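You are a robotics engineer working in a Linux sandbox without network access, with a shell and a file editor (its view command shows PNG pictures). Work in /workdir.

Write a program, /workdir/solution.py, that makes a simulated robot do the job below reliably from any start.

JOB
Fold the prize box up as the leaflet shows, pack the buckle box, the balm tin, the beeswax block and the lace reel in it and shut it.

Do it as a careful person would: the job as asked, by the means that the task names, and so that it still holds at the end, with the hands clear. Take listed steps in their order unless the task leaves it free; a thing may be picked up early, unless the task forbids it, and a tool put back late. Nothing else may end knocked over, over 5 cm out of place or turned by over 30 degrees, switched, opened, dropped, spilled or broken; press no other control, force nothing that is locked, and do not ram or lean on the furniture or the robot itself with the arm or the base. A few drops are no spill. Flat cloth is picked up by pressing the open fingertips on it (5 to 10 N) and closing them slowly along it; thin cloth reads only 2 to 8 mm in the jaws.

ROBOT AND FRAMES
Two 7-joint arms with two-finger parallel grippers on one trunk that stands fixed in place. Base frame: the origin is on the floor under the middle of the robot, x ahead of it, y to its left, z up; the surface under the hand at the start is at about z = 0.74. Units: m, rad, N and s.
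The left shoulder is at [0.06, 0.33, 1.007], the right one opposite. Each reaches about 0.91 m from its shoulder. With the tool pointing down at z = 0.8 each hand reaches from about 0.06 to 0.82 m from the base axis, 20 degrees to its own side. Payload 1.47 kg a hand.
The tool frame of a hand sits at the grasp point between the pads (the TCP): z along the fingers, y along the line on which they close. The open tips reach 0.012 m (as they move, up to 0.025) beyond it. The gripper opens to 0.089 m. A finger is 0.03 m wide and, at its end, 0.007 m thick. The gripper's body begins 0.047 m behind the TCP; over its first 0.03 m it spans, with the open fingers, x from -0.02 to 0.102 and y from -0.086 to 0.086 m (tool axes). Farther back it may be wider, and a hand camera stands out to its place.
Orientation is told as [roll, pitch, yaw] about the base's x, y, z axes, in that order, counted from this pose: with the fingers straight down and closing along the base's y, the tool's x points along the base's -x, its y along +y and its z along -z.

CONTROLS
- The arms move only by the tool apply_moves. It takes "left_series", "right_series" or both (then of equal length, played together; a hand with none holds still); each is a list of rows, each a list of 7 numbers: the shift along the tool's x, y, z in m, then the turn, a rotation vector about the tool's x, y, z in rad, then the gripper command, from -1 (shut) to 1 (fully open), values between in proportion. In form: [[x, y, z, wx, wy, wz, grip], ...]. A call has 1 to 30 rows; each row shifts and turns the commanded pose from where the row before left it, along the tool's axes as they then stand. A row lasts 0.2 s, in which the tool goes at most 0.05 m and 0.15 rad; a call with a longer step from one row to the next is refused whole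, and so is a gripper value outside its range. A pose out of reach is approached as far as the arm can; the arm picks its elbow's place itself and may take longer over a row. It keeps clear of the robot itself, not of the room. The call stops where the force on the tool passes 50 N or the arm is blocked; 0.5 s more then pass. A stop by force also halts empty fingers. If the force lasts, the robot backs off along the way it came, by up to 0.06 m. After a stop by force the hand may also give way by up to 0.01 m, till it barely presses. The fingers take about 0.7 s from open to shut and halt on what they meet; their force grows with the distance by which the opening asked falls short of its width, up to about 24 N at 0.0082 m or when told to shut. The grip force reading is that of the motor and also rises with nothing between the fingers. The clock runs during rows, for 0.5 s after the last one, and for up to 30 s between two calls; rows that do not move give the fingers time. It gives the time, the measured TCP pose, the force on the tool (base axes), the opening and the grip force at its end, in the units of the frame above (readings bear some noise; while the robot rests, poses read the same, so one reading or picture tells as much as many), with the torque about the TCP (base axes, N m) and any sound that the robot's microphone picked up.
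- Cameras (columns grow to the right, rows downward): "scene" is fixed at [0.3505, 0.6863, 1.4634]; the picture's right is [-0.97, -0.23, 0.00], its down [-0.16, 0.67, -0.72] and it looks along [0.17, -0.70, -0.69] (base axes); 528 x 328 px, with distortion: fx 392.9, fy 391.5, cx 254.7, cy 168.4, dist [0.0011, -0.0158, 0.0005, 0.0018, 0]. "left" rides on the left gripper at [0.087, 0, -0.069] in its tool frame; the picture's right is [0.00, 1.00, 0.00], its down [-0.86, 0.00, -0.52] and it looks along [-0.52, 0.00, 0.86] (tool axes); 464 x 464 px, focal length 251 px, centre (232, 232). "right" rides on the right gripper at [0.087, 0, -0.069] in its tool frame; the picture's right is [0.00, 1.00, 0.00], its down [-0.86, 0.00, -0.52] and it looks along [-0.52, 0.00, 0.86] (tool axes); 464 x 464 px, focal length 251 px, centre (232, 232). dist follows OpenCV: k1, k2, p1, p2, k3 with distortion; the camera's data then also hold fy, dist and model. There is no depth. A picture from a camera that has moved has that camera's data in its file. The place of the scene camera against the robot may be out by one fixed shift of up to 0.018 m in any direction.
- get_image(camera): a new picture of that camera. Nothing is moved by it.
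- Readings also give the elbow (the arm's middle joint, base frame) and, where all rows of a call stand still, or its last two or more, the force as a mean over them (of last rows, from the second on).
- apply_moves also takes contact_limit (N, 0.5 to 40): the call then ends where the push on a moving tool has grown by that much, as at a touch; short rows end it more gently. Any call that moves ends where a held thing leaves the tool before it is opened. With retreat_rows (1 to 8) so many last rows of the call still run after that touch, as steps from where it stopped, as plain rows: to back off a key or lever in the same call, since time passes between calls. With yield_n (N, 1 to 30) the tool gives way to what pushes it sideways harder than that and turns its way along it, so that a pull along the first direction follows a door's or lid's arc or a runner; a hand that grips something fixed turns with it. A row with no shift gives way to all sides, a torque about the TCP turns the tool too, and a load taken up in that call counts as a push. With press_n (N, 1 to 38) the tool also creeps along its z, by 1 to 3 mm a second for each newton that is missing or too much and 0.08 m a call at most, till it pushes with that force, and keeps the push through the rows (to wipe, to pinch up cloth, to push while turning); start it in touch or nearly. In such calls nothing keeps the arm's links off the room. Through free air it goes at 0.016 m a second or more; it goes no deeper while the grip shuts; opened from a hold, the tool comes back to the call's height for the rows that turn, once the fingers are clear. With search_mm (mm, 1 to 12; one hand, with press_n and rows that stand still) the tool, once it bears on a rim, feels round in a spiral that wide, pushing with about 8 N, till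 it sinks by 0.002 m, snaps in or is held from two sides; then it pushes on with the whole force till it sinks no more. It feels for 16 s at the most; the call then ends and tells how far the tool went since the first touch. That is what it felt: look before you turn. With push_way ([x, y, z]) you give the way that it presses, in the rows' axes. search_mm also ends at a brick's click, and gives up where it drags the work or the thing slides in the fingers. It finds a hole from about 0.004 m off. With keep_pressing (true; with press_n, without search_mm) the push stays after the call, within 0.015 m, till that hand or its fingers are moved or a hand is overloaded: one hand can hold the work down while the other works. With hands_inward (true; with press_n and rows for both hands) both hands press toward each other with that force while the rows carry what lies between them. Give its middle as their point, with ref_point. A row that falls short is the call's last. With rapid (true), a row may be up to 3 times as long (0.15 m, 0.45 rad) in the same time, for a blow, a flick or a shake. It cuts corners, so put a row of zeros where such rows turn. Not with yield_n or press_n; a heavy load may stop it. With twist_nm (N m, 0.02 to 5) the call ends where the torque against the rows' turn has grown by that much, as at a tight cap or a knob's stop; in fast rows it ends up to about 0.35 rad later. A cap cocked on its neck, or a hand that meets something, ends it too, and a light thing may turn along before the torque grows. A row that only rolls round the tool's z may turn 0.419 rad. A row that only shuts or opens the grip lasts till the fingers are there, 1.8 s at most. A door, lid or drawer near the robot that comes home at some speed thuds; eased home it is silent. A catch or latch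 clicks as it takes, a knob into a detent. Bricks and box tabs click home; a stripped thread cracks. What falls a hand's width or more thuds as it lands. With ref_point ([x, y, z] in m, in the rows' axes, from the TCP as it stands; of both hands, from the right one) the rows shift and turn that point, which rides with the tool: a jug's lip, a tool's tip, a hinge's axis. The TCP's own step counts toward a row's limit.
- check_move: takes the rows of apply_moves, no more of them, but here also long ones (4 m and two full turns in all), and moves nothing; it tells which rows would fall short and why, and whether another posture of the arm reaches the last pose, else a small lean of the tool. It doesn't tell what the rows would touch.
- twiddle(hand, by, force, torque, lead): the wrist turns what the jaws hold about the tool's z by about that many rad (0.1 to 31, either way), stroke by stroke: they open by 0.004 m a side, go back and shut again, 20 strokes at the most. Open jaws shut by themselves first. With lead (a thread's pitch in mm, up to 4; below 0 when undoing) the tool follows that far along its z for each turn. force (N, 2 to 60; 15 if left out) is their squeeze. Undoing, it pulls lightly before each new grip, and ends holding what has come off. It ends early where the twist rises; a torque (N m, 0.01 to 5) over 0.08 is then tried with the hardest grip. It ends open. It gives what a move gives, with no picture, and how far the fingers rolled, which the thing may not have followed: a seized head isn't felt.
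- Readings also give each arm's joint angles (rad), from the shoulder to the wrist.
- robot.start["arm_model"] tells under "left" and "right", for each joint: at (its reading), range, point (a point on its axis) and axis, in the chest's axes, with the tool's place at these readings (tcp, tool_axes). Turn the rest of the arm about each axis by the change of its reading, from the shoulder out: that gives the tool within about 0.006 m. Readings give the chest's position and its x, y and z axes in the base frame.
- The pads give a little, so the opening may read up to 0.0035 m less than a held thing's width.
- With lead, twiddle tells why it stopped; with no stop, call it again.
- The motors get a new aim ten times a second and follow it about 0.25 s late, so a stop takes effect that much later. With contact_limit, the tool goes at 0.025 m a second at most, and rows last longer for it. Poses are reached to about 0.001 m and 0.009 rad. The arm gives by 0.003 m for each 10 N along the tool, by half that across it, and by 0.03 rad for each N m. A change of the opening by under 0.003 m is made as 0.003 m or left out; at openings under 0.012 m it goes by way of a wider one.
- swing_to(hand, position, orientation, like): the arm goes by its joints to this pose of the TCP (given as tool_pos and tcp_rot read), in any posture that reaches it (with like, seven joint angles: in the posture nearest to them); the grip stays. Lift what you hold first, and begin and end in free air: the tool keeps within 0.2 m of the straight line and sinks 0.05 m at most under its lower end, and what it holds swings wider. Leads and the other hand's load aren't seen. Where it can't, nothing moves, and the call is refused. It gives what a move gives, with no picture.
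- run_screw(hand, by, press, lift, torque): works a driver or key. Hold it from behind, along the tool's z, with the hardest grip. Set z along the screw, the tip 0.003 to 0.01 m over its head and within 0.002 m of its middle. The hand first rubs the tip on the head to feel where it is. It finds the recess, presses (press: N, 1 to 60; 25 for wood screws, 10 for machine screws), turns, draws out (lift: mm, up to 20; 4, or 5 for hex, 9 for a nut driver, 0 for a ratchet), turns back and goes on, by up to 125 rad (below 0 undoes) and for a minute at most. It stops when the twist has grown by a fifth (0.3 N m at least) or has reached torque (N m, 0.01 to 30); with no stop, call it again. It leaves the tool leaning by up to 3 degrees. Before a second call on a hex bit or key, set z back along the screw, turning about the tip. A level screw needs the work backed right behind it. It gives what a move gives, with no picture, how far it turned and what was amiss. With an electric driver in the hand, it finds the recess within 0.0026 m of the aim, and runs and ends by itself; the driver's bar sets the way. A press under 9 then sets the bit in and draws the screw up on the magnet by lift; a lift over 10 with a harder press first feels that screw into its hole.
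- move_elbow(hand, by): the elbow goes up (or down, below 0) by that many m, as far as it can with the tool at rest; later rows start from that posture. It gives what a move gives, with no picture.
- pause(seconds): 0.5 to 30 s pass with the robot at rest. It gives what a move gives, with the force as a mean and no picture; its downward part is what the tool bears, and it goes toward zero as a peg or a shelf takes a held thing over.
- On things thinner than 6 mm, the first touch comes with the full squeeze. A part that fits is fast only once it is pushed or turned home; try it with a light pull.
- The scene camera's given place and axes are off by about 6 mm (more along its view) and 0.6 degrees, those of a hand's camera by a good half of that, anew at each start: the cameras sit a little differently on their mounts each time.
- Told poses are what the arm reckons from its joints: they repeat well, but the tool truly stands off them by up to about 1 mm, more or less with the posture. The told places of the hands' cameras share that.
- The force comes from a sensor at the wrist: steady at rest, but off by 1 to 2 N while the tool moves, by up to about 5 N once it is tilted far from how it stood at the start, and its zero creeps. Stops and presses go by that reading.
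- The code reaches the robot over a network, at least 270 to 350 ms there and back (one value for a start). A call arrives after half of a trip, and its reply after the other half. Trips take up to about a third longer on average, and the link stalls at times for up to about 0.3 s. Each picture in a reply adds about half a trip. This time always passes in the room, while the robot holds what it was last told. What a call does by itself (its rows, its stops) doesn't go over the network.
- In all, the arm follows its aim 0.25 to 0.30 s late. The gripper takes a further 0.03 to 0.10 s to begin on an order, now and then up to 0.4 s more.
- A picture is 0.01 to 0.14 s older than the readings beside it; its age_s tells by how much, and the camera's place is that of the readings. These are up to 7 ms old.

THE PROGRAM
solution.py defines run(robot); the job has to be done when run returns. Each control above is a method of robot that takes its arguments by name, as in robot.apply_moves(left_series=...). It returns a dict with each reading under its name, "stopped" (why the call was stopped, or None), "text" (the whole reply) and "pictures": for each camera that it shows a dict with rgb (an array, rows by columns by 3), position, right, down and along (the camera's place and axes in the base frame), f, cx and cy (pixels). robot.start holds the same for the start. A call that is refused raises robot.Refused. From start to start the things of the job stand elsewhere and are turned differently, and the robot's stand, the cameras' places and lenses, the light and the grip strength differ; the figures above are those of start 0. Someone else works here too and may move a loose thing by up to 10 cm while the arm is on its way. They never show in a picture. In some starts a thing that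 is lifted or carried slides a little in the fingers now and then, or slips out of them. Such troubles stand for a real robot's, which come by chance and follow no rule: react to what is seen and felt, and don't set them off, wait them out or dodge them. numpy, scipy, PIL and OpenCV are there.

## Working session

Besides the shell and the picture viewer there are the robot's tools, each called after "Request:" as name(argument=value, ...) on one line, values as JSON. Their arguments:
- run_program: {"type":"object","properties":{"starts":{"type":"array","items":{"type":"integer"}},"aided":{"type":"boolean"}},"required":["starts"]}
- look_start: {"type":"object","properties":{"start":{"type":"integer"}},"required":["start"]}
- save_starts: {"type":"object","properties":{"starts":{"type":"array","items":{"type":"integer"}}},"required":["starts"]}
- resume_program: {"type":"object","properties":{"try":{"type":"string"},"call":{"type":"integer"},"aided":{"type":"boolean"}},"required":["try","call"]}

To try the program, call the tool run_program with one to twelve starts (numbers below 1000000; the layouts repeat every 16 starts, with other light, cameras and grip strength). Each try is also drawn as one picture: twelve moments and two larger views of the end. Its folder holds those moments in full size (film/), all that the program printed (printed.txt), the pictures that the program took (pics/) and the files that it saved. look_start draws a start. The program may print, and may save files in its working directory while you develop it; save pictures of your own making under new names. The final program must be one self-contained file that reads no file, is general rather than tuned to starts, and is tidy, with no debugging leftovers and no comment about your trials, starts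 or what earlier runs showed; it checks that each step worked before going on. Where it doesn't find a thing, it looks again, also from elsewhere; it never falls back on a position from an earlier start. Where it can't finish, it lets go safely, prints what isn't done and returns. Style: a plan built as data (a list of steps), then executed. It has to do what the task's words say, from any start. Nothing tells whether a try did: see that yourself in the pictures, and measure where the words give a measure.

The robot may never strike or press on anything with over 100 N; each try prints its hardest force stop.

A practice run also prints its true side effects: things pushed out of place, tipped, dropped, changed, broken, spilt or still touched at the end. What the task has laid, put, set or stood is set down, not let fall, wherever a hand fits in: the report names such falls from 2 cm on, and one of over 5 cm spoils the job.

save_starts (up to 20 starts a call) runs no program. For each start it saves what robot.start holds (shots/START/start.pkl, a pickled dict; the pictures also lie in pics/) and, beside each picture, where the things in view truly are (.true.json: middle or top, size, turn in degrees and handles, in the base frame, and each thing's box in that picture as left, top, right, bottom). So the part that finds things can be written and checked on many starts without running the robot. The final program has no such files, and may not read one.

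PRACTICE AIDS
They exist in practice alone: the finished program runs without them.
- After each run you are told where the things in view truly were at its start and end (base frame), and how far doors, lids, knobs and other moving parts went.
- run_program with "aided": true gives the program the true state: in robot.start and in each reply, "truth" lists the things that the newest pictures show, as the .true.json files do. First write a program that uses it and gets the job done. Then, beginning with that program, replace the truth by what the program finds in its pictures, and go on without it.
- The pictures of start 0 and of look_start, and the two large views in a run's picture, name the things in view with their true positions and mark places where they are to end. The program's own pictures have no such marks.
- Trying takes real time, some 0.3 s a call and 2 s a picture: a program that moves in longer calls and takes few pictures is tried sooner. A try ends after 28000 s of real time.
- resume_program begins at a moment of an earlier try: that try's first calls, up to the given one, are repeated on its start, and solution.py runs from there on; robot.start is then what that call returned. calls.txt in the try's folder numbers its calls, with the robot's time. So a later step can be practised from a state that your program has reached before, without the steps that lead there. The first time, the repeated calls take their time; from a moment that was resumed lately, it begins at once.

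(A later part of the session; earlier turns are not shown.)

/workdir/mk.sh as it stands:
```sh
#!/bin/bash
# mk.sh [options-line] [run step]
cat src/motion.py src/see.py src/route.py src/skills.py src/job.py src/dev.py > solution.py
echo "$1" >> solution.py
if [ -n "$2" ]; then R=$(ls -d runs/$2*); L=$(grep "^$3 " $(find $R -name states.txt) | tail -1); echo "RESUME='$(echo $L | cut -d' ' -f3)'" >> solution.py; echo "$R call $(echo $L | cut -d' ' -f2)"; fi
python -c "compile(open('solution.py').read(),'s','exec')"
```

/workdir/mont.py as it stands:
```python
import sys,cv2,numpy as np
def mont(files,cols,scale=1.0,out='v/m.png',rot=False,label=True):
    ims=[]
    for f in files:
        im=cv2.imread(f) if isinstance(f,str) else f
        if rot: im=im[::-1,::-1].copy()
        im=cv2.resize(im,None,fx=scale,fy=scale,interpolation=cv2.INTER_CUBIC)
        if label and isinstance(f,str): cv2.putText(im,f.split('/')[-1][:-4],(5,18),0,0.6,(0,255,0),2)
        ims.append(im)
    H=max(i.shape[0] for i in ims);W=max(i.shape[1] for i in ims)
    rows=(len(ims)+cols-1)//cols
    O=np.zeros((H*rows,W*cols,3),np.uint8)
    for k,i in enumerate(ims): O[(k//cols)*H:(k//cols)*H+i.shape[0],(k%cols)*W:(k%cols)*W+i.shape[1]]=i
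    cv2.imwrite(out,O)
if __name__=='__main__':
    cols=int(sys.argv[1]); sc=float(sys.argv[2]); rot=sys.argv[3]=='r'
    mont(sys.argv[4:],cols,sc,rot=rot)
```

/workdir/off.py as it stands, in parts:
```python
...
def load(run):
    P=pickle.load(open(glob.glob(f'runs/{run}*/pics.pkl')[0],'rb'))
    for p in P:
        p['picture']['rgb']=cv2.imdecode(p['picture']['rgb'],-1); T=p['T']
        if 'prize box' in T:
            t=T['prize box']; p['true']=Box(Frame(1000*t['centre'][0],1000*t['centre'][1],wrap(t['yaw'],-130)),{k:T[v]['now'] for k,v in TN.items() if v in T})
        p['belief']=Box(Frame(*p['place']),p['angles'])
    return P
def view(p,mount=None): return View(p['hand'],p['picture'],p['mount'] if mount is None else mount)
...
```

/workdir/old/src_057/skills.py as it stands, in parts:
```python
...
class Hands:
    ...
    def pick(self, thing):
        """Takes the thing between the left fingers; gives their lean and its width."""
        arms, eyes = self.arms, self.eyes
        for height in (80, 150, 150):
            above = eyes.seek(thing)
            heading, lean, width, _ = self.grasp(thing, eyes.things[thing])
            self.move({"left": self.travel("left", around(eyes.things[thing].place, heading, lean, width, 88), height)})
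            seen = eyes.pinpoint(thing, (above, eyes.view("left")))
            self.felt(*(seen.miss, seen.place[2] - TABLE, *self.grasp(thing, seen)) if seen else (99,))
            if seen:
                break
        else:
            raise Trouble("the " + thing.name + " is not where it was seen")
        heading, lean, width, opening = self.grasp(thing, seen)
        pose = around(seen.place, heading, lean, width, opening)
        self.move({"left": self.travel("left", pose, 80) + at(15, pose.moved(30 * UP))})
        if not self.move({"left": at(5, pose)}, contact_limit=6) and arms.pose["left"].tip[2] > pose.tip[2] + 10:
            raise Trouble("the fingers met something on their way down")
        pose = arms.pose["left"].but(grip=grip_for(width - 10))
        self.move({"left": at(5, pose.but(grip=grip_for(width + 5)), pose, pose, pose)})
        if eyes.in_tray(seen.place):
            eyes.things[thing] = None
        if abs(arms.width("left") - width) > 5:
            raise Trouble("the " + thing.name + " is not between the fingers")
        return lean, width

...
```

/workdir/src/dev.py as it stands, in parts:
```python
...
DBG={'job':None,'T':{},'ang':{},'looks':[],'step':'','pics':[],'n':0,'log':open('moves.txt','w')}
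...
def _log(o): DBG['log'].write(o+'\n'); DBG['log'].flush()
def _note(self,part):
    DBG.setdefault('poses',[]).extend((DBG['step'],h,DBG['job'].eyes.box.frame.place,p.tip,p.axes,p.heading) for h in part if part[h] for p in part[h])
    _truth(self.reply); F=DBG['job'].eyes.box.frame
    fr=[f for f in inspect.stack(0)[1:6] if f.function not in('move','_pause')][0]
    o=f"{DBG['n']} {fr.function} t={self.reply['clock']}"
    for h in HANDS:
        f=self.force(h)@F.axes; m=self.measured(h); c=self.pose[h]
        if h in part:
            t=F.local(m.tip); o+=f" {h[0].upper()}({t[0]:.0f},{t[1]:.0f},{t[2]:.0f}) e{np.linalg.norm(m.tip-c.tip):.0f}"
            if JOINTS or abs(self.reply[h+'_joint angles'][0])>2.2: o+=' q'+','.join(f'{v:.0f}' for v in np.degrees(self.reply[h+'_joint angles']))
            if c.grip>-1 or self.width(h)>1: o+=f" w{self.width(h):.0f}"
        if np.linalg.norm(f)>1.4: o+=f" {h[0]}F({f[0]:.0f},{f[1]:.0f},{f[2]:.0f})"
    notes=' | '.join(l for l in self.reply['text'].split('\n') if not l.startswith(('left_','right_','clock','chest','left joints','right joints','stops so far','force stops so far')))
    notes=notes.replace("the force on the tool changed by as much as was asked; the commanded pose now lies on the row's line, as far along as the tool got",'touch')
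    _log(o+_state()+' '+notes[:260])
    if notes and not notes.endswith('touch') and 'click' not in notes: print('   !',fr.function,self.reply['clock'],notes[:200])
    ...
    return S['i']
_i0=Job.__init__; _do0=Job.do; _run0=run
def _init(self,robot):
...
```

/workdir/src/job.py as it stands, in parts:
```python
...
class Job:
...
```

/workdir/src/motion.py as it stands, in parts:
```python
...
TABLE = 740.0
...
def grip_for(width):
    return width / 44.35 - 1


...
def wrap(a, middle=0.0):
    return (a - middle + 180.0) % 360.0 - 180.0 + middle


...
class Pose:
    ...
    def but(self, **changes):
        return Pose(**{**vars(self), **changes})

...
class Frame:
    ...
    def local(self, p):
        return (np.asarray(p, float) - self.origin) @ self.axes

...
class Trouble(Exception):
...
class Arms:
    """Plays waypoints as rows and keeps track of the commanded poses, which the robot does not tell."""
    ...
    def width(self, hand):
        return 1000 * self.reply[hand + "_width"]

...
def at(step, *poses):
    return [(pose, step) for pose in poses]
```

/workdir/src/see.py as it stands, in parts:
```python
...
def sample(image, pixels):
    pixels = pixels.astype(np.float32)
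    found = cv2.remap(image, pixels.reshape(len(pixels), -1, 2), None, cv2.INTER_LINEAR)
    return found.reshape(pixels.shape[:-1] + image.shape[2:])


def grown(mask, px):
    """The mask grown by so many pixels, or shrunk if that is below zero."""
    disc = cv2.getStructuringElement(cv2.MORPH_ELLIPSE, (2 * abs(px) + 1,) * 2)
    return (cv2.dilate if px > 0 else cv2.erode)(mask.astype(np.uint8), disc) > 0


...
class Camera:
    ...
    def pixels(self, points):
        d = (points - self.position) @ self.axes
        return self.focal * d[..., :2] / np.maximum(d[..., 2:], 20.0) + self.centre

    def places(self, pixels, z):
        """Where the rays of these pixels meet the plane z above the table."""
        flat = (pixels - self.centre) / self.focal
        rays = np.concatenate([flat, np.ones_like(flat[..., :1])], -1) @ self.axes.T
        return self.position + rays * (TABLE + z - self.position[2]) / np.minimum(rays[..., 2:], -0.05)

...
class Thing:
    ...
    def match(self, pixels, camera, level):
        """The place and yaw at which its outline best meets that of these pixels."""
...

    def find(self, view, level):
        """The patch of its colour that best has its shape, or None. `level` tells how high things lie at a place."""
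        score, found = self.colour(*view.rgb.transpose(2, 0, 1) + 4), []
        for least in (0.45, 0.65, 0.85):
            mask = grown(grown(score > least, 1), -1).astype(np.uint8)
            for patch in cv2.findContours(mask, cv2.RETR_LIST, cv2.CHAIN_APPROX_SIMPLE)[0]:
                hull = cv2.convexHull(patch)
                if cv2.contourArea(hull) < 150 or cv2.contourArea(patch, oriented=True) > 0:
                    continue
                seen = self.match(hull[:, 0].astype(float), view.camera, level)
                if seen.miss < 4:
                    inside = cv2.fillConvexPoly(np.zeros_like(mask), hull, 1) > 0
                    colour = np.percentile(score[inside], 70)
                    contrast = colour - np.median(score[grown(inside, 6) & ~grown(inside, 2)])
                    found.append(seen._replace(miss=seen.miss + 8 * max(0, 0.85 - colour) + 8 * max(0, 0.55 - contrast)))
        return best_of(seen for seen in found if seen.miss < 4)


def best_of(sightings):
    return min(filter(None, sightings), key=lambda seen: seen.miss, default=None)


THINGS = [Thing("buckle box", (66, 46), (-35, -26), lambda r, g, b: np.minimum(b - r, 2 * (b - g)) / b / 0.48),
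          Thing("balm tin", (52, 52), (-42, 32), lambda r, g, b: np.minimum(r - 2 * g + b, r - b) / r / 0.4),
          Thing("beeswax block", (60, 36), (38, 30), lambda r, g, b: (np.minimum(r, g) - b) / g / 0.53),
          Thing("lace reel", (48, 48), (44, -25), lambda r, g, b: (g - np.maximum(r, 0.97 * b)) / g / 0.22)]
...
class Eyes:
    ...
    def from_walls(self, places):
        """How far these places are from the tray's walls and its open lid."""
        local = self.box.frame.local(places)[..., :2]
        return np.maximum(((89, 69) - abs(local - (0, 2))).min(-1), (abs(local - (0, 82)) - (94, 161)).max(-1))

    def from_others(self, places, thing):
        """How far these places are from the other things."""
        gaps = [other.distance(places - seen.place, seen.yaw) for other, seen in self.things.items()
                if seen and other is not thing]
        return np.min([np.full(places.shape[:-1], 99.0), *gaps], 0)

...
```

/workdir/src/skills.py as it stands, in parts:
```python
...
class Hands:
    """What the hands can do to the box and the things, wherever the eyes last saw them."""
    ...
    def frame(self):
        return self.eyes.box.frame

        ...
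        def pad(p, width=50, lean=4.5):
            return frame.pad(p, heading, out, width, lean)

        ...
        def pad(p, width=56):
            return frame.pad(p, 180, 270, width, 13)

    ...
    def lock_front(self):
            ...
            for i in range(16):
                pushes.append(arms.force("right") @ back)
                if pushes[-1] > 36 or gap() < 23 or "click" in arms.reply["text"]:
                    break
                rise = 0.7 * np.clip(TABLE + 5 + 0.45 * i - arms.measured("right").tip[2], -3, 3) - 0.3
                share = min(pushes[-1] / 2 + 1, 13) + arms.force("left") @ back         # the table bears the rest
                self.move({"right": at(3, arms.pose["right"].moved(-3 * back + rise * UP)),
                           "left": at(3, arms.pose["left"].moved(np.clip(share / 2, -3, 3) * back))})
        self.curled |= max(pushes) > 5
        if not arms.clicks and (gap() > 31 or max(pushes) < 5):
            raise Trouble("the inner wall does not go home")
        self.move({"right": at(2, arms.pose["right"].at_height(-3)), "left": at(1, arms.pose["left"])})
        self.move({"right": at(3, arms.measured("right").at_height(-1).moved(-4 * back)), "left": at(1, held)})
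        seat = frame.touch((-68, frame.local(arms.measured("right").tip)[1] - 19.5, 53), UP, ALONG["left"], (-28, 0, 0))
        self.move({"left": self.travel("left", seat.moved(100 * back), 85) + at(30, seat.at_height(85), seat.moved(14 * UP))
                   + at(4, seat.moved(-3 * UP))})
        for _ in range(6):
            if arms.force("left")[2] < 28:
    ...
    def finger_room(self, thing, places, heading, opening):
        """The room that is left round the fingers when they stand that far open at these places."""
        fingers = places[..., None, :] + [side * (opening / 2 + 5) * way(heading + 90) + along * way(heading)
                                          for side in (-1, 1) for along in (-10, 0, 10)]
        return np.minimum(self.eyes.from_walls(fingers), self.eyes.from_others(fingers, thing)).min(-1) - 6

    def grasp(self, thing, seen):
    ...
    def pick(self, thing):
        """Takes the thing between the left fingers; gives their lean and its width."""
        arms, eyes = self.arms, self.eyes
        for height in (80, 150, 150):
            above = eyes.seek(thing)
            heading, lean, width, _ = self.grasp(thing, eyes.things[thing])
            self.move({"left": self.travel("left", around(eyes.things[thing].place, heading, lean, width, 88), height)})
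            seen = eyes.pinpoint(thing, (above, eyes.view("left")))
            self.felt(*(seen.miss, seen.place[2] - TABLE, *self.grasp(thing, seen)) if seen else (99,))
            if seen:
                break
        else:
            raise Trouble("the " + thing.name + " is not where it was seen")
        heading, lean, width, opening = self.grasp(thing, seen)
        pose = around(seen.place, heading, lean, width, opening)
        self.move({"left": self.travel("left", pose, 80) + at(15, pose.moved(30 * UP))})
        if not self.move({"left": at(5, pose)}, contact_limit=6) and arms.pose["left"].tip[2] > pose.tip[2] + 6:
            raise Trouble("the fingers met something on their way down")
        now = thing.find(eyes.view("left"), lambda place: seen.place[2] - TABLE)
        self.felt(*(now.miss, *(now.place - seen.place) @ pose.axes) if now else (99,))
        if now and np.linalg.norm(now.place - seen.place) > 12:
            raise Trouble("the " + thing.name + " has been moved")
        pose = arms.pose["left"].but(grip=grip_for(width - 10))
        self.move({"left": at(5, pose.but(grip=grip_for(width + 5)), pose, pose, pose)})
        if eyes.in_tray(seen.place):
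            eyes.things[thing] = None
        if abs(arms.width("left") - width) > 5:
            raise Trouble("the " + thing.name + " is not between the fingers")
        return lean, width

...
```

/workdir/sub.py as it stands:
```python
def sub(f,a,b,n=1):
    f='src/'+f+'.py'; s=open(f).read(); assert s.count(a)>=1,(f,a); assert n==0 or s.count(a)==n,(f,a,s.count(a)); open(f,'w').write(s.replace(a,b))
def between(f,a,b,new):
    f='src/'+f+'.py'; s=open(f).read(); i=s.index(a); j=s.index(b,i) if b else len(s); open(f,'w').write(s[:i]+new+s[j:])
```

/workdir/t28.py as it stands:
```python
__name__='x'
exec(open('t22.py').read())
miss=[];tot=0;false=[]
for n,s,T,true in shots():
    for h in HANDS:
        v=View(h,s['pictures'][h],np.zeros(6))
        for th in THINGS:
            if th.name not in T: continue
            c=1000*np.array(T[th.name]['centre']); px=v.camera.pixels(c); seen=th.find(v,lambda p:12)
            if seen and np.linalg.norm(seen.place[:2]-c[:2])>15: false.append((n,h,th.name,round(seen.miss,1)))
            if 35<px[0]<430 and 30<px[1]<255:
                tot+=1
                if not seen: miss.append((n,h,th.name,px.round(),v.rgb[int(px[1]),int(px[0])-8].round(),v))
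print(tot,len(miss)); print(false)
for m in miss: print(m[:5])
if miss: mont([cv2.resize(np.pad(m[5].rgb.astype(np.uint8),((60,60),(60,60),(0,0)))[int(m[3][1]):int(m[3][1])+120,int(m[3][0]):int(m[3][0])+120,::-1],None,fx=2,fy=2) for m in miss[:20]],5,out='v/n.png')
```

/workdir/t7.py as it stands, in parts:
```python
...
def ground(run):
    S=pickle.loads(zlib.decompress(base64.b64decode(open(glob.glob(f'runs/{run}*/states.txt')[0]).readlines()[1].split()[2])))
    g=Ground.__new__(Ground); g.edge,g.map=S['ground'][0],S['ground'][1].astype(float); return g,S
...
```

```bash
cd /workdir && cat > t33.py <<'E'
exec(open('off.py').read())
P=[p for p in load('065_start1004') if p['step']=='pack the beeswax block']
th=THINGS[2]; ims=[]
for p in P[2:14]:
    t=p['T'][th.name]; v=view(p); c=1000*np.array(t['centre']); px=v.camera.pixels(c)
    if 0<px[0]<464 and 0<px[1]<400:
        x,y=px.round().astype(int)
        raw=p['picture']['rgb']
        print(p['n'],p['by'][1],t['centre'],t['tilt'],t['yaw'],px.round(),v.camera.position.round(),raw[y,x],raw[y,max(x-40,0)],raw[y-35,x],v.rgb[y,x])
        sc=th.colour(*v.rgb.transpose(2,0,1)+4)
        cr=lambda im:cv2.resize(np.pad(im,((50,50),(50,50),(0,0)))[y:y+100,x:x+100],None,fx=2.4,fy=2.4,interpolation=cv2.INTER_CUBIC)
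        ims.append(np.vstack([cr(v.rgb.clip(0,255).astype(np.uint8)[...,::-1]),cr(cv2.applyColorMap((sc*200).clip(0,255).astype(np.uint8),cv2.COLORMAP_JET))]))
mont(ims[:5],5)
E
python t33.py; ls runs | tail -15; grep -n "beeswax" -A25 runs/065_start1004/moves.txt | head -50
```

```text
339 pick [0.673, 0.194, 0.761] 0 95.0 [235. 300.] [760. 204. 846.] [187 113  42] [183 110  41] [101  55  17] [186.7 113.6  42.3]
347 over_box [0.505, 0.004, 0.755] 20 137.0 [21. 24.] [ 384. -211. 1067.] [251 225 135] [247 238 154] [146 127 121] [247.1 220.5 131.4]
350 seek [0.505, 0.004, 0.755] 20 137.0 [437. 270.] [ 673.  196. 1000.] [225 164  71] [183 171 172] [221 153  94] [238.3 174.   76.9]
352 survey [0.505, 0.004, 0.755] 20 137.0 [ 75. 241.] [ 241.  299. 1153.] [255 227 145] [255 232 177] [254 236 192] [253.  225.4 142.8]
353 survey [0.505, 0.004, 0.755] 20 137.0 [324. 239.] [ 246. -170. 1152.] [255 242 152] [250 240 186] [254 254 192] [252.7 239.4 150. ]
356 survey [0.505, 0.004, 0.755] 20 137.0 [382.  26.] [ 480. -169. 1132.] [241 195 100] [244 200 140] [229 197 180] [242.4 197.3 102.3]
358 survey [0.505, 0.004, 0.755] 20 137.0 [160. 244.] [ 241.  140. 1153.] [255 223 141] [255 232 172] [255 238 187] [252.8 223.2 140.7]
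359 survey [0.505, 0.004, 0.755] 20 137.0 [409. 240.] [ 247. -330. 1151.] [237 208 117] [239 223 166] [238 226 164] [249.6 219.9 123.9]
362 survey [0.505, 0.004, 0.755] 20 137.0 [118.  33.] [ 474.  141. 1133.] [252 216  92] [255 198 131] [223 173 150] [252.5 216.2  92.3]
365 survey [0.505, 0.004, 0.755] 20 137.0 [123. 242.] [ 241.  209. 1152.] [250 215 131] [254 227 167] [253 232 185] [249.2 215.2 131.5]
059_start54
063_start41
064_start41
065_start1004
065_start1025
065_start1034
065_start1055
065_start1056
065_start50
065_start51
065_start52
065_start53
065_start57
065_start61
065_start70
345:[13] pack the beeswax block (call 332) q26,-19,2,137,1,62,117 q-1,-55,24,157,18,64,10
346-333 go t=832.0 L(-225,-359,148) e1 R(1,310,199) e1 box(-0,0) -0/0 
347-335 pick t=834.5 L(-285,-347,79) e1 w88 box(-0,0) -0/0 
348-    felt 1.4 12.0 365.0 0.0 60.0 84.0
349-337 pick t=837.4 L(-286,-347,42) e0 w84 box(-0,0) -0/0 
350-338 pick t=839.6 L(-286,-347,12) e1 w84 box(-0,0) -0/0 
351-    felt 0.8 3.4 -0.2 0.0
352-340 pick t=842.2 L(-286,-347,13) e1 w60 box(-0,0) -0/0 
353-341 pack t=845.1 L(-63,-88,80) e163 w50 box(-0,0) -0/0 stopped in row 10 (left hand): the held thing left the tool; the commanded pose is now the measured one
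354-342 let_go t=847.0 L(-63,-89,90) e0 w50 R(1,310,200) e0 box(-0,0) -0/0 
355-343 withdraw t=860.5 L(-1,-310,200) e0 w50 box(-0,0) -0/0 
356-344 withdraw t=861.8 R(1,310,200) e1 box(-0,0) -0/0 
357-345 withdraw t=863.0 L(-1,-310,201) e1 w50 box(-0,0) -0/0 
358-346 go t=865.5 L(-0,-311,200) e1 R(64,60,220) e1 box(-0,0) -0/0 
359-  look 347 t=866 [ 388. -153. -180.] s=0.99/1146 err(0.3,-0.3,0.0)
360-348 go t=869.9 L(-224,-362,149) e1 R(1,310,199) e1 box(-0,0) -0/0 
361-349 unwind t=871.7 L(-223,-361,150) e0 box(-0,0) -0/0 
362-351 go t=877.9 L(58,-453,320) e0 R(58,17,322) e2 box(-0,0) -0/0 
363-354 go t=881.5 L(-193,-452,320) e0 R(-193,18,321) e1 box(-0,0) -0/0 
364-357 go t=888.1 L(57,-292,320) e1 R(58,179,320) e0 box(-1,2) -0/0 
365-360 go t=891.6 L(-195,-292,320) e1 R(-192,179,321) e1 box(-1,2) -0/0 
366-361 unwind t=892.7 R(-192,179,321) e0 box(-1,2) -0/0 
367-364 go t=899.8 L(55,-362,319) e1 R(57,108,320) e0 box(-1,1) -0/0 
368-367 go t=903.2 L(-195,-361,320) e1 R(-193,110,320) e1 box(-1,1) -0/0 
369-368 unwind t=905.2 R(-193,109,320) e0 box(-1,1) -0/0 
370-371 let_go t=911.2 L(-194,-360,319) e0 R(-192,110,320) e0 box(-1,2) -0/0 
```

View /workdir/v/m.png

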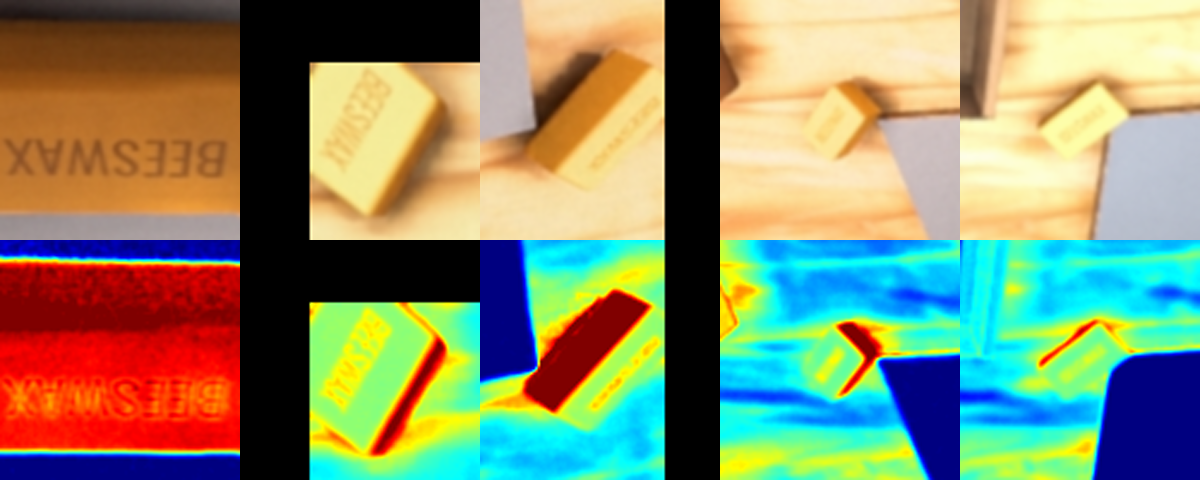

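```bash
cd /workdir && cat > t34.py <<'E'
exec(open('off.py').read())
P=[p for p in load('065_start1004') if p['step']=='pack the beeswax block']
th=THINGS[2]; ims=[]
for p in P[3:30]:
    t=p['T'][th.name]; v=view(p); c=1000*np.array(t['centre']); px=v.camera.pixels(c)
    if 0<px[0]<464 and 0<px[1]<400:
        r,g,b=v.rgb.transpose(2,0,1)
        sc=(np.minimum(r,g)-b)
        ims.append(np.vstack([v.rgb.clip(0,255).astype(np.uint8)[:330,:,::-1],cv2.applyColorMap((sc*2).clip(0,255).astype(np.uint8),cv2.COLORMAP_JET)[:330]]))
mont(ims[1:7],3)
E
python t34.py; grep -l "held thing left" runs/*/moves.txt | while read f; do grep -H " pack t.*held thing left" $f | cut -c1-110; done
```

```text
runs/056_start25/moves.txt:401 pack t=1021.5 L(-42,32,62) e28 w43 box(4,-2) 0/0 stopped in row 6 (left hand): 
runs/059_start24/moves.txt:327 pack t=815.1 L(-78,-71,80) e118 w42 box(0,0) -0/0 stopped in row 10 (left hand)
runs/065_start1004/moves.txt:299 pack t=750.7 L(-163,-209,80) e228 w56 box(-1,1) -0/0 stopped in row 4 (left h
runs/065_start1004/moves.txt:341 pack t=845.1 L(-63,-88,80) e163 w50 box(-0,0) -0/0 stopped in row 10 (left ha
runs/065_start1025/moves.txt:309 pack t=780.2 L(-39,-66,80) e107 w42 box(1,4) 0/0 stopped in row 8 (left hand)
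runs/065_start50/moves.txt:318 pack t=800.0 L(-57,-18,81) e70 w42 box(-1,2) 0/0 stopped in row 8 (left hand): 
```

View /workdir/v/m.png

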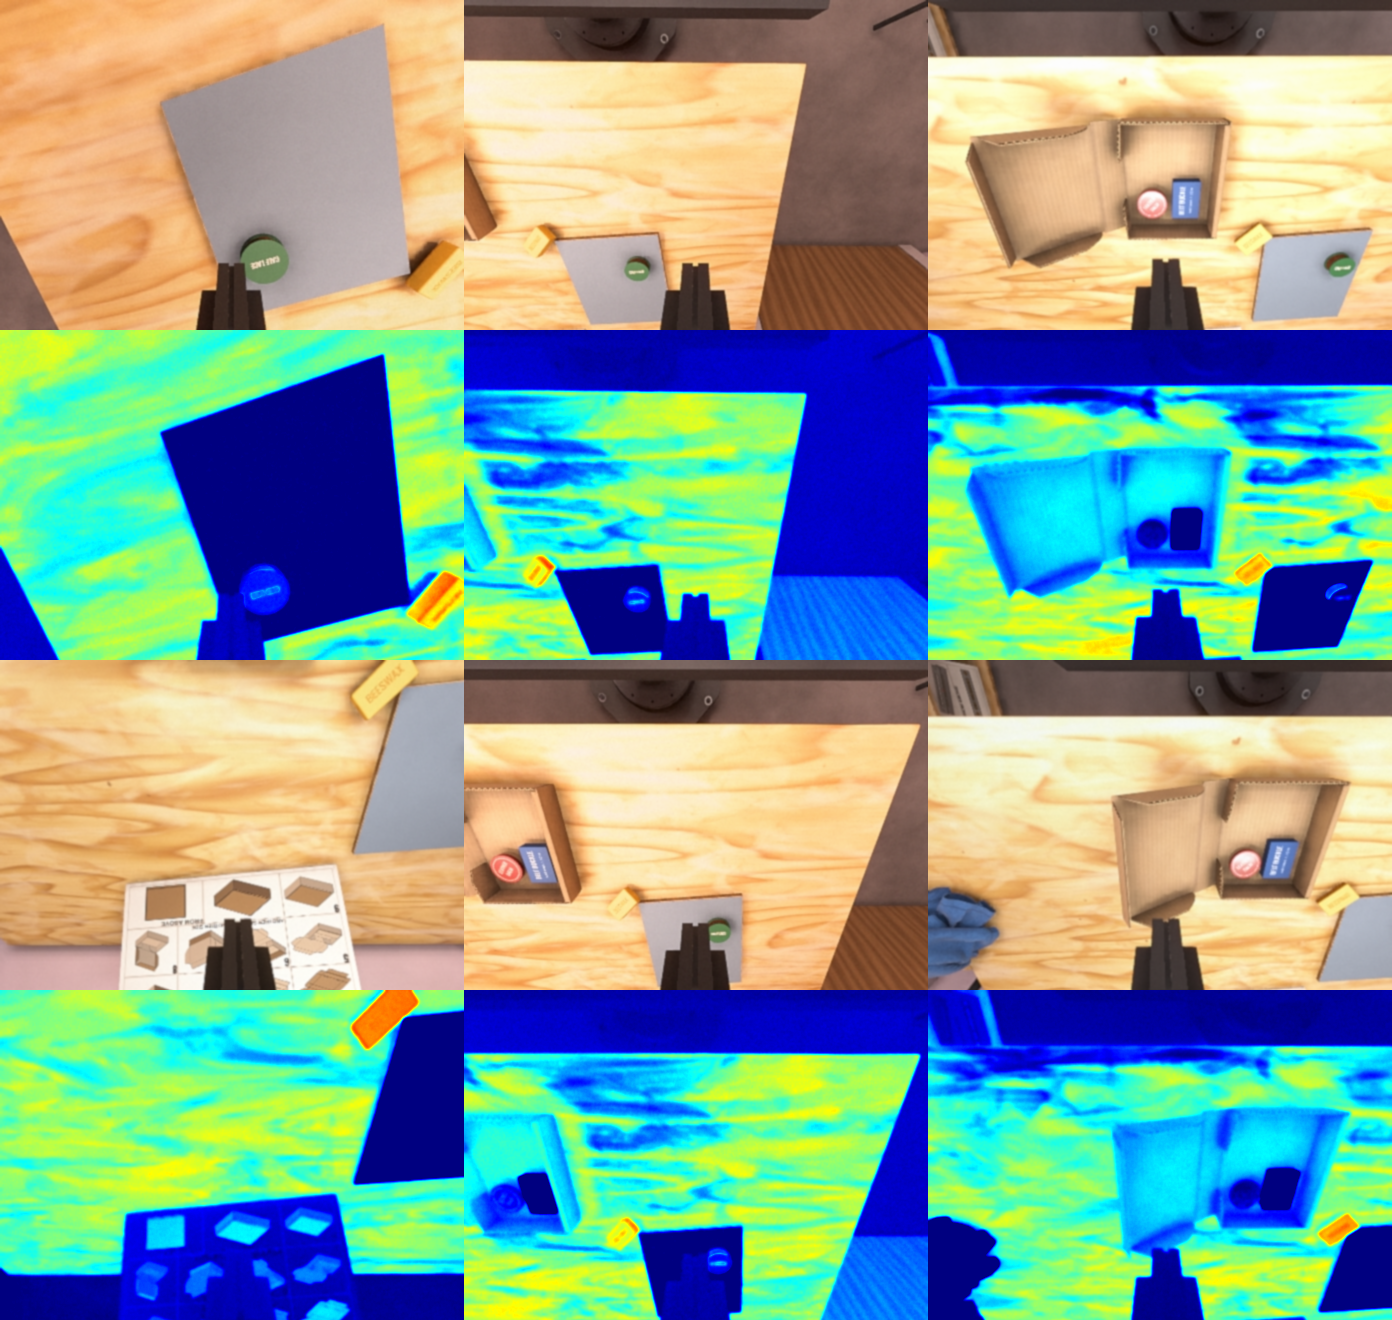

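```bash
cd /workdir && cat > ed.py <<'E'
from sub import *
between('see','    def find(self, view, level):','def best_of(','''    def patches(self, score, thresholds, camera, level):
        """The patches over these thresholds that have its shape: sighting, score and contrast of each."""
        for least in thresholds:
            mask = grown(grown(score > least, 1), -1).astype(np.uint8)
            for patch in cv2.findContours(mask, cv2.RETR_LIST, cv2.CHAIN_APPROX_SIMPLE)[0]:
                hull = cv2.convexHull(patch)
                if cv2.contourArea(hull) < 150 or cv2.contourArea(patch, oriented=True) > 0:
                    continue
                seen = self.match(hull[:, 0].astype(float), camera, level)
                if seen.miss < 4:
                    inside = cv2.fillConvexPoly(np.zeros_like(mask), hull, 1) > 0
                    around = np.median(score[grown(inside, 6) & ~grown(inside, 2)])
                    yield seen, inside, np.percentile(score[inside], 70) - around

    def find(self, view, level):
        """The patch of its colour that best has its shape, or None. `level` tells how high things lie at a place."""
        pure = self.colour(*view.rgb.transpose(2, 0, 1) + 4)
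        found = [seen._replace(miss=seen.miss + 8 * max(0, 0.85 - np.percentile(pure[inside], 70)) + 8 * max(0, 0.55 - contrast))
                 for seen, inside, contrast in self.patches(pure, (0.45, 0.65, 0.85), view.camera, level)]
        if best := best_of(seen for seen in found if seen.miss < 4):
            return best
        vivid = pure * view.rgb[..., 1]         # glare pales a colour, but leaves this as it is
        vivid /= max(cv2.erode(cv2.GaussianBlur(vivid, (0, 0), 1.5), np.ones((7, 7))).max(), 40)
        for seen, inside, contrast in self.patches(vivid, (0.74, 0.82, 0.9), view.camera, level):
            DBGL.append((seen, np.percentile(pure[inside], 70), np.percentile(vivid[inside], 70), contrast))


DBGL = []


''')
E
python ed.py; cat t22.py | head -20; cat > t35.py <<'E'
exec(open('off.py').read())
from multiprocessing import Pool
def one(run):
    out=[]
    try: P=load(run)
    except Exception as e: return out
    for p in P:
        if p['by'][1] not in('survey','seek','pick') and not p['step'].startswith('pack'): continue
        v=view(p)
        for th in THINGS:
            if th.name not in p['T']: continue
            t=p['T'][th.name]; c=1000*np.array(t['centre']); DBGL.clear()
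            s=th.find(v,lambda q:max(c[2]-TABLE-10,0))
            for seen,pu,vi,co in DBGL: out.append((run,p['n'],th.name,np.linalg.norm(seen.place[:2]-c[:2]).round(),round(seen.miss,1),round(float(pu),2),round(float(vi),2),round(float(co),2)))
    return out
runs=[r[5:] for r in sorted(glob.glob('runs/065_*')+glob.glob('runs/059_*')+glob.glob('runs/058_*'))]
R=sum(Pool(4).map(one,runs),[]); pickle.dump(R,open('t35.pkl','wb'))
for th in THINGS:
    for good in (1,0):
        A=np.array([r[3:] for r in R if r[2]==th.name and (r[3]<15)==good]); print(th.name,good,len(A))
        if len(A):
            with np.printoptions(precision=2): print(np.percentile(A,(0,10,50,90,100),axis=0).T)
print([r[1:] for r in R if r[0]=='065_start1004' and r[2]=='beeswax block' and r[1]>345][:30])
E
nproc; time python t35.py
```

```text
exec(open('off.py').read())
import json,os
def shots():
    for n in sorted(map(int,os.listdir('shots'))):
        s=pickle.load(open(f'shots/{n}/start.pkl','rb')); T={}
        for c in ('scene','left','right'):
            for t in json.load(open(f'shots/{n}/pics/000_{c}.true.json'))['things']: T[t['name']]=t
        t=T['prize box']
        yield n,s,T,Box(Frame(1000*t['centre'][0],1000*t['centre'][1],wrap(t['yaw'],-130)))
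if __name__=='__main__':
    out=[]
    for n,s,T,true in shots():
        for h in HANDS:
            v=View(h,s['pictures'][h],np.zeros(6)); b=fit(true,[v]); f,e=b.support([v],2)
            r=v.rgb[:280]; 
            if e>300: out.append((f/e,n,h,e,(r[...,0]>250).mean(),(r[...,1]>250).mean(),np.linalg.norm(b.frame.origin-true.frame.origin),v,b))
    out.sort(key=lambda o:o[0])
    print(len(out),np.percentile([o[0] for o in out],[0,5,25,50,75,100])*100)
    for o in out[:14]: print('%.2f %d %s %.0f satR %.2f satG %.2f err %.1f'%o[:7])
    mont([draw(o[7],None,k=1,crop=(0,300)) for o in out[:9]],3)
2
buckle box 1 9
[[6.   6.   6.   6.   6.  ]
 [3.7  3.78 3.9  3.92 4.  ]
 [0.55 0.55 0.55 0.55 0.56]
 [1.04 1.07 1.09 1.1  1.12]
 [3.7  3.72 3.84 3.89 4.  ]]
buckle box 0 5
[[199.   216.6  302.   426.   458.  ]
 [  3.     3.     3.5    3.78   3.9 ]
 [  0.16   0.16   0.22   0.32   0.35]
 [  0.78   0.8    0.84   0.96   0.98]
 [  0.05   0.08   1.     1.39   1.42]]
balm tin 1 5
[[2.   2.   2.   6.   8.  ]
 [1.2  1.24 1.3  2.84 3.8 ]
 [0.52 0.52 0.57 0.65 0.7 ]
 [0.97 0.98 1.   1.04 1.05]
 [0.89 0.89 0.91 1.18 1.34]]
balm tin 0 10
[[238.   266.8  467.   676.   676.  ]
 [  3.3    3.3    3.7    3.91   4.  ]
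 [  0.21   0.22   0.32   0.37   0.41]
 [  0.75   0.81   0.92   0.99   0.99]
 [  0.03   0.04   0.53   0.74   0.76]]
beeswax block 1 103
[[ 1.    2.    2.    4.   13.  ]
 [ 1.9   2.2   2.5   3.2   3.9 ]
 [ 0.69  0.72  0.84  1.08  1.1 ]
 [ 0.98  0.99  1.    1.03  1.08]
 [ 0.23  0.3   0.39  0.44  0.61]]
beeswax block 0 60
[[ 95.   215.9  383.5  564.1  788.  ]
 [  1.9    3.     3.6    4.     4.  ]
 [  0.53   0.59   0.69   0.79   0.84]
 [  0.75   0.81   0.87   0.93   0.95]
 [  0.04   0.08   0.12   0.27   0.52]]
lace reel 1 23
[[ 1.    2.    2.    2.   14.  ]
 [ 1.5   1.5   1.6   1.98  3.4 ]
 [ 0.5   0.5   0.5   0.51  0.7 ]
 [ 0.98  0.99  1.    1.01  1.48]
 [ 1.23  1.33  1.44  1.5   1.87]]
lace reel 0 0
[(352, 'beeswax block', np.float64(2.0), np.float64(3.0), 0.81, 1.06, 0.36), (352, 'beeswax block', np.float64(386.0), np.float64(4.0), 0.69, 0.91, 0.1), (353, 'beeswax block', np.float64(215.0), np.float64(3.9), 0.7, 0.89, 0.25), (353, 'beeswax block', np.float64(253.0), np.float64(3.8), 0.67, 0.87, 0.23), (356, 'beeswax block', np.float64(2.0), np.float64(2.5), 0.86, 0.99, 0.44), (356, 'beeswax block', np.float64(2.0), np.float64(2.5), 0.85, 1.0, 0.44), (356, 'beeswax block', np.float64(2.0), np.float64(2.5), 0.85, 1.0, 0.44), (358, 'beeswax block', np.float64(4.0), np.float64(2.2), 0.71, 1.01, 0.26), (359, 'beeswax block', np.float64(2.0), np.float64(2.7), 0.78, 1.0, 0.4), (359, 'beeswax block', np.float64(2.0), np.float64(3.2), 0.76, 1.0, 0.4), (362, 'beeswax block', np.float64(3.0), np.float64(1.9), 1.1, 1.0, 0.43), (362, 'beeswax block', np.float64(3.0), np.float64(2.3), 1.08, 1.01, 0.41), (362, 'beeswax block', np.float64(3.0), np.float64(2.6), 1.08, 1.01, 0.4), (365, 'beeswax block', np.float64(2.0), np.float64(2.4), 0.76, 1.03, 0.31), (365, 'beeswax block', np.float64(383.0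), np.float64(3.3), 0.69, 0.93, 0.12), (366, 'beeswax block', np.float64(2.0), np.float64(2.4), 0.73, 1.0, 0.32), (366, 'beeswax block', np.float64(2.0), np.float64(2.7), 0.72, 1.0, 0.35), (369, 'beeswax block', np.float64(2.0), np.float64(2.0), 1.08, 0.99, 0.41), (369, 'beeswax block', np.float64(4.0), np.float64(3.1), 1.03, 1.0, 0.35), (369, 'beeswax block', np.float64(4.0), np.float64(3.6), 1.01, 1.0, 0.33), (378, 'beeswax block', np.float64(2.0), np.float64(2.9), 0.84, 1.08, 0.37), (379, 'beeswax block', np.float64(525.0), np.float64(3.8), 0.63, 0.85, 0.11), (383, 'beeswax block', np.float64(2.0), np.float64(2.3), 0.85, 0.99, 0.43), (383, 'beeswax block', np.float64(1.0), np.float64(2.2), 0.85, 1.0, 0.43), (383, 'beeswax block', np.float64(1.0), np.float64(2.4), 0.84, 1.0, 0.43), (385, 'beeswax block', np.float64(4.0), np.float64(2.5), 0.7, 1.0, 0.25), (386, 'beeswax block', np.float64(3.0), np.float64(2.6), 0.76, 1.01, 0.35), (386, 'beeswax block', np.float64(3.0), np.float64(3.0), 0.75, 1.02, 0.37), (389, 'beeswax block', np.float64(3.0), np.float64(2.1), 1.09, 1.0, 0.43), (389, 'beeswax block', np.float64(3.0), np.float64(2.4), 1.08, 1.01, 0.42)]
real	0m43.737s
user	1m18.268s
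sys	0m2.314s
```

```bash
cd /workdir && cat > ed.py <<'E'
from sub import *
between('see','    def patches(self, score','def best_of(','''    def patches(self, score, thresholds, camera, level):
        """For the patches over these thresholds that have its shape: the sighting, the score and its contrast."""
        for least in thresholds:
            mask = grown(grown(score > least, 1), -1).astype(np.uint8)
            for patch in cv2.findContours(mask, cv2.RETR_LIST, cv2.CHAIN_APPROX_SIMPLE)[0]:
                hull = cv2.convexHull(patch)
                if cv2.contourArea(hull) < 150 or cv2.contourArea(patch, oriented=True) > 0:
                    continue
                seen = self.match(hull[:, 0].astype(float), camera, level)
                if seen.miss < 4:
                    inside = cv2.fillConvexPoly(np.zeros_like(mask), hull, 1) > 0
                    high = np.percentile(score[inside], 70)
                    yield seen, high, high - np.median(score[grown(inside, 6) & ~grown(inside, 2)])

    def find(self, view, level):
        """The patch of its colour that best has its shape, or None. `level` tells how high things lie at a place."""
        pure = self.colour(*view.rgb.transpose(2, 0, 1) + 4)
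        best = best_of(seen._replace(miss=seen.miss + 8 * max(0, 0.85 - high) + 8 * max(0, 0.55 - contrast))
                       for seen, high, contrast in self.patches(pure, (0.45, 0.65, 0.85), view.camera, level))
        if best and best.miss < 4:
            return best
        vivid = pure * (pure > 0.42) * view.rgb[..., 1]         # glare pales a colour, but leaves this as it is
        vivid /= max(cv2.erode(cv2.GaussianBlur(vivid, (0, 0), 1.5), np.ones((7, 7))).max(), 40)
        return best_of(seen._replace(miss=seen.miss + 4)
                       for seen, high, contrast in self.patches(vivid, (0.74, 0.82, 0.9), view.camera, level)
                       if high > 0.96 and contrast > 0.2)


''')
sub('skills',"max(pushes) < 5):","max(pushes) < 3):")
sub('skills',"self.curled |= max(pushes) > 5","self.curled |= max(pushes) > 3")
sub('skills',"""        return np.minimum(self.eyes.from_walls(fingers), self.eyes.from_others(fingers, thing)).min(-1) - 6
""","""        room = np.minimum(self.eyes.from_walls(fingers), self.eyes.from_others(fingers, thing))
        if places[..., 2].max() < TABLE + 2:        # it lies on the bare table, maybe beside the board
            room = np.minimum(room, np.maximum(self.eyes.ground.room(fingers[..., :2]), 0) + 3)
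        return room.min(-1) - 6
""")
sub('skills',"pose.tip[2] + 6:\n            raise Trouble(\"the fingers met","pose.tip[2] + 10:\n            raise Trouble(\"the fingers met")
sub('dev',"_i0=Job.__init__","""DROPS=0; _m0=Arms.move; _dropped=set()
def _move(self,paths,laden=False,**o):
    if DROPS and laden and not o and DBG['step'].startswith('pack') and DBG['step'] not in _dropped and inspect.stack(0)[1].function=='pack':
        _dropped.add(DBG['step']); poses=self.sample(paths)['left']; rng=np.random.default_rng(int(abs(poses[0].tip[0])*1000))
        top=[i for i,p in enumerate(poses) if p.tip[2]>TABLE+75]; k=max(1,int(rng.choice(top))-1); g=min(1.0,grip_for(self.width('left')+16))
        _m0(self,{'left':at(1e3,*poses[:k],*[p.but(grip=g) for p in poses[k:min(k+3,top[-1]+1)]],poses[min(k+2,top[-1])].but(grip=g))},laden=True)
        raise Trouble('test drop')
    return _m0(self,paths,laden,**o)
Arms.move=_move
_pk0=Hands.pick
def _pick(self,thing):
    t=DBG['T'].get(thing.name)
    if t: _log(f"    true {thing.name} {self.frame.local(1000*np.array(t['centre'])).round()} tilt {t['tilt']} yaw {wrap(t['yaw']-self.frame.yaw):.0f}")
    return _pk0(self,thing)
Hands.pick=_pick
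_i0=Job.__init__""")
sub('dev',"if f.function not in('move','_pause')][0]","if f.function not in('move','_pause','_move')][0]")
E
python ed.py; cat > t35.py <<'E'
exec(open('off.py').read())
from multiprocessing import Pool
def one(run):
    out=[]
    try: P=load(run)
    except Exception as e: return out
    for p in P:
        if p['by'][1] not in('survey','seek','pick') and not p['step'].startswith('pack'): continue
        v=view(p)
        for th in THINGS:
            if th.name not in p['T']: continue
            t=p['T'][th.name]; c=1000*np.array(t['centre'])
            seen=th.find(v,lambda q:max(c[2]-TABLE-10,0))
            if seen: out.append((run,p['n'],th.name,float(np.linalg.norm(seen.place[:2]-c[:2]).round()),round(float(seen.miss),1)))
    return out
runs=[r[5:] for r in sorted(sum([glob.glob(f'runs/{a}_*') for a in sys.argv[1:]],[]))]
R=sum(Pool(2).map(one,runs),[])
for th in THINGS:
    print(th.name,[sum(r[2]==th.name and (r[3]<15)==g and (r[4]>=4)==f for r in R) for g in (1,0) for f in (0,1)])
print([r for r in R if r[3]>=15])
E
time python t35.py 058 059 065; python t28.py; bash mk.sh "" 065_start1004 13
```

```text
buckle box [270, 7, 1, 0]
balm tin [290, 7, 1, 1]
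beeswax block [261, 55, 1, 0]
lace reel [303, 8, 1, 0]
[('058_start21', 337, 'balm tin', 632.0, 7.7), ('058_start30', 3, 'balm tin', 15.0, 2.5), ('059_start23', 2, 'lace reel', 20.0, 3.4), ('059_start23', 3, 'buckle box', 25.0, 2.3), ('065_start51', 315, 'beeswax block', 25.0, 3.0)]
230 3
[(1055, 'right', 'buckle box', np.float64(2.0)), (1056, 'right', 'balm tin', np.float64(1.8))]
(1000, 'right', 'lace reel', array([416., 245.]), array([70., 41., 22.], dtype=float32))
(1027, 'right', 'lace reel', array([424., 248.]), array([ 70., 104.,  67.], dtype=float32))
(1043, 'right', 'lace reel', array([428., 248.]), array([64., 99., 63.], dtype=float32))
runs/065_start1004 call 332
real	0m37.646s
user	1m7.782s
sys	0m2.236s
```

```bash
cd /workdir && bash mk.sh "KEEP=False" 065_start1004 13; sed -n 343,348p runs/065_start1004/calls.txt
```

```text
runs/065_start1004 call 332
343 860.5 s apply_moves
344 861.8 s apply_moves
345 863.0 s apply_moves
346 865.5 s apply_moves
347 865.8 s get_image
348 869.9 s apply_moves
```

Request:
resume_program(try="065_start1004", call=345, aided=true)

```text
start 1004: the program ran to its end; ended at 978 s after 49 calls; force stops 0; side effects: none; picture: runs/066_start1004/film.png
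truly, at the start (base frame, m): prize box middle [0.41, -0.2, 0.741], turned -68.0 degrees; buckle box middle [0.571, 0.085, 0.762], turned 95.0 degrees; prize box inside top [0.412, -0.2, 0.743], turned -68.0 degrees; balm tin middle [0.681, 0.094, 0.762], turned 95.0 degrees; beeswax block middle [0.673, 0.194, 0.761], turned 95.0 degrees; lace reel middle [0.563, 0.185, 0.762], turned 95.0 degrees; small prize board middle [0.617, 0.139, 0.746], turned 95.0 degrees; prize box left lid wing middle [0.558, -0.028, 0.741], turned to 0.0 degrees (shut 90.0, open 0.0); prize box left back ear middle [0.461, -0.056, 0.741], turned to 0.0 degrees (shut 90.0, open 0.0); prize box back wall middle [0.504, -0.163, 0.741], turned to -0.0 degrees (shut 90.0, open 0.0); prize box left side middle [0.368, -0.092, 0.741], turned to 0.0 degrees (shut 90.0, open 0.0); prize box front wall middle [0.316, -0.238, 0.741], turned to -0.0 degrees (shut 90.0, open 0.0); prize box right side middle [0.453, -0.309, 0.741], turned to 0.0 degrees (shut 90.0, open 0.0); prize box right back ear middle [0.547, -0.271, 0.741], turned to 0.0 degrees (shut 90.0, open 0.0); prize box wall top middle [0.29, -0.248, 0.741], turned to -0.0 degrees (shut 90.0, open 0.0); prize box left front ear middle [0.272, -0.13, 0.741], turned to -0.0 degrees (shut 90.0, open 0.0)
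truly, at the end (base frame, m): lace reel middle [0.344, -0.129, 0.753], turned 139.0 degrees; prize box back wall middle [0.389, -0.231, 0.766], turned to 87.2 degrees (shut 90.0, open 0.0); prize box lid middle [0.388, -0.161, 0.794], turned to 89.7 degrees (shut 90.0, open 0.0); prize box left lid wing middle [0.474, -0.157, 0.776], turned to 93.0 degrees (shut 90.0, open 0.0); prize box left side middle [0.48, -0.153, 0.766], turned to 89.6 degrees (shut 90.0, open 0.0); prize box right lid wing middle [0.303, -0.157, 0.776], turned to 94.9 degrees (shut 90.0, open 0.0); prize box right side middle [0.297, -0.154, 0.766], turned to 89.2 degrees (shut 90.0, open 0.0); prize box wall top middle [0.388, -0.08, 0.791], turned to 88.8 degrees (shut 90.0, open 0.0); small prize board middle [0.617, 0.139, 0.746], turned 95.0 degrees
truly, parts that move: prize box left lid wing turns from 90 (shut) to 0 (open) degrees: 0 at the start, 0 to 155.7 on the way, 93 at the end; prize box left back ear turns from 90 (shut) to 0 (open) degrees: 0 at the start, -52.8 to 147.5 on the way, 89.4 at the end; prize box back wall turns from 90 (shut) to 0 (open) degrees: -0 at the start, -0 to 90.5 on the way, 87.2 at the end; prize box left side turns from 90 (shut) to 0 (open) degrees: 0 at the start, 0 to 152.9 on the way, 89.6 at the end; prize box front wall turns from 90 (shut) to 0 (open) degrees: -0 at the start, -0 to 90.8 on the way, 89.4 at the end; prize box right side turns from 90 (shut) to 0 (open) degrees: 0 at the start, 0 to 156.7 on the way, 89.2 at the end; prize box right back ear turns from 90 (shut) to 0 (open) degrees: 0 at the start, -65.4 to 144.4 on the way, 89.4 at the end; prize box wall top turns from 90 (shut) to 0 (open) degrees: -0 at the start, -0.8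 to 98.1 on the way, 88.8 at the end
```

```bash
cd /workdir && bash mk.sh "DROPS=1"; cp -r src old/src_067
```

```text
(no output)
```

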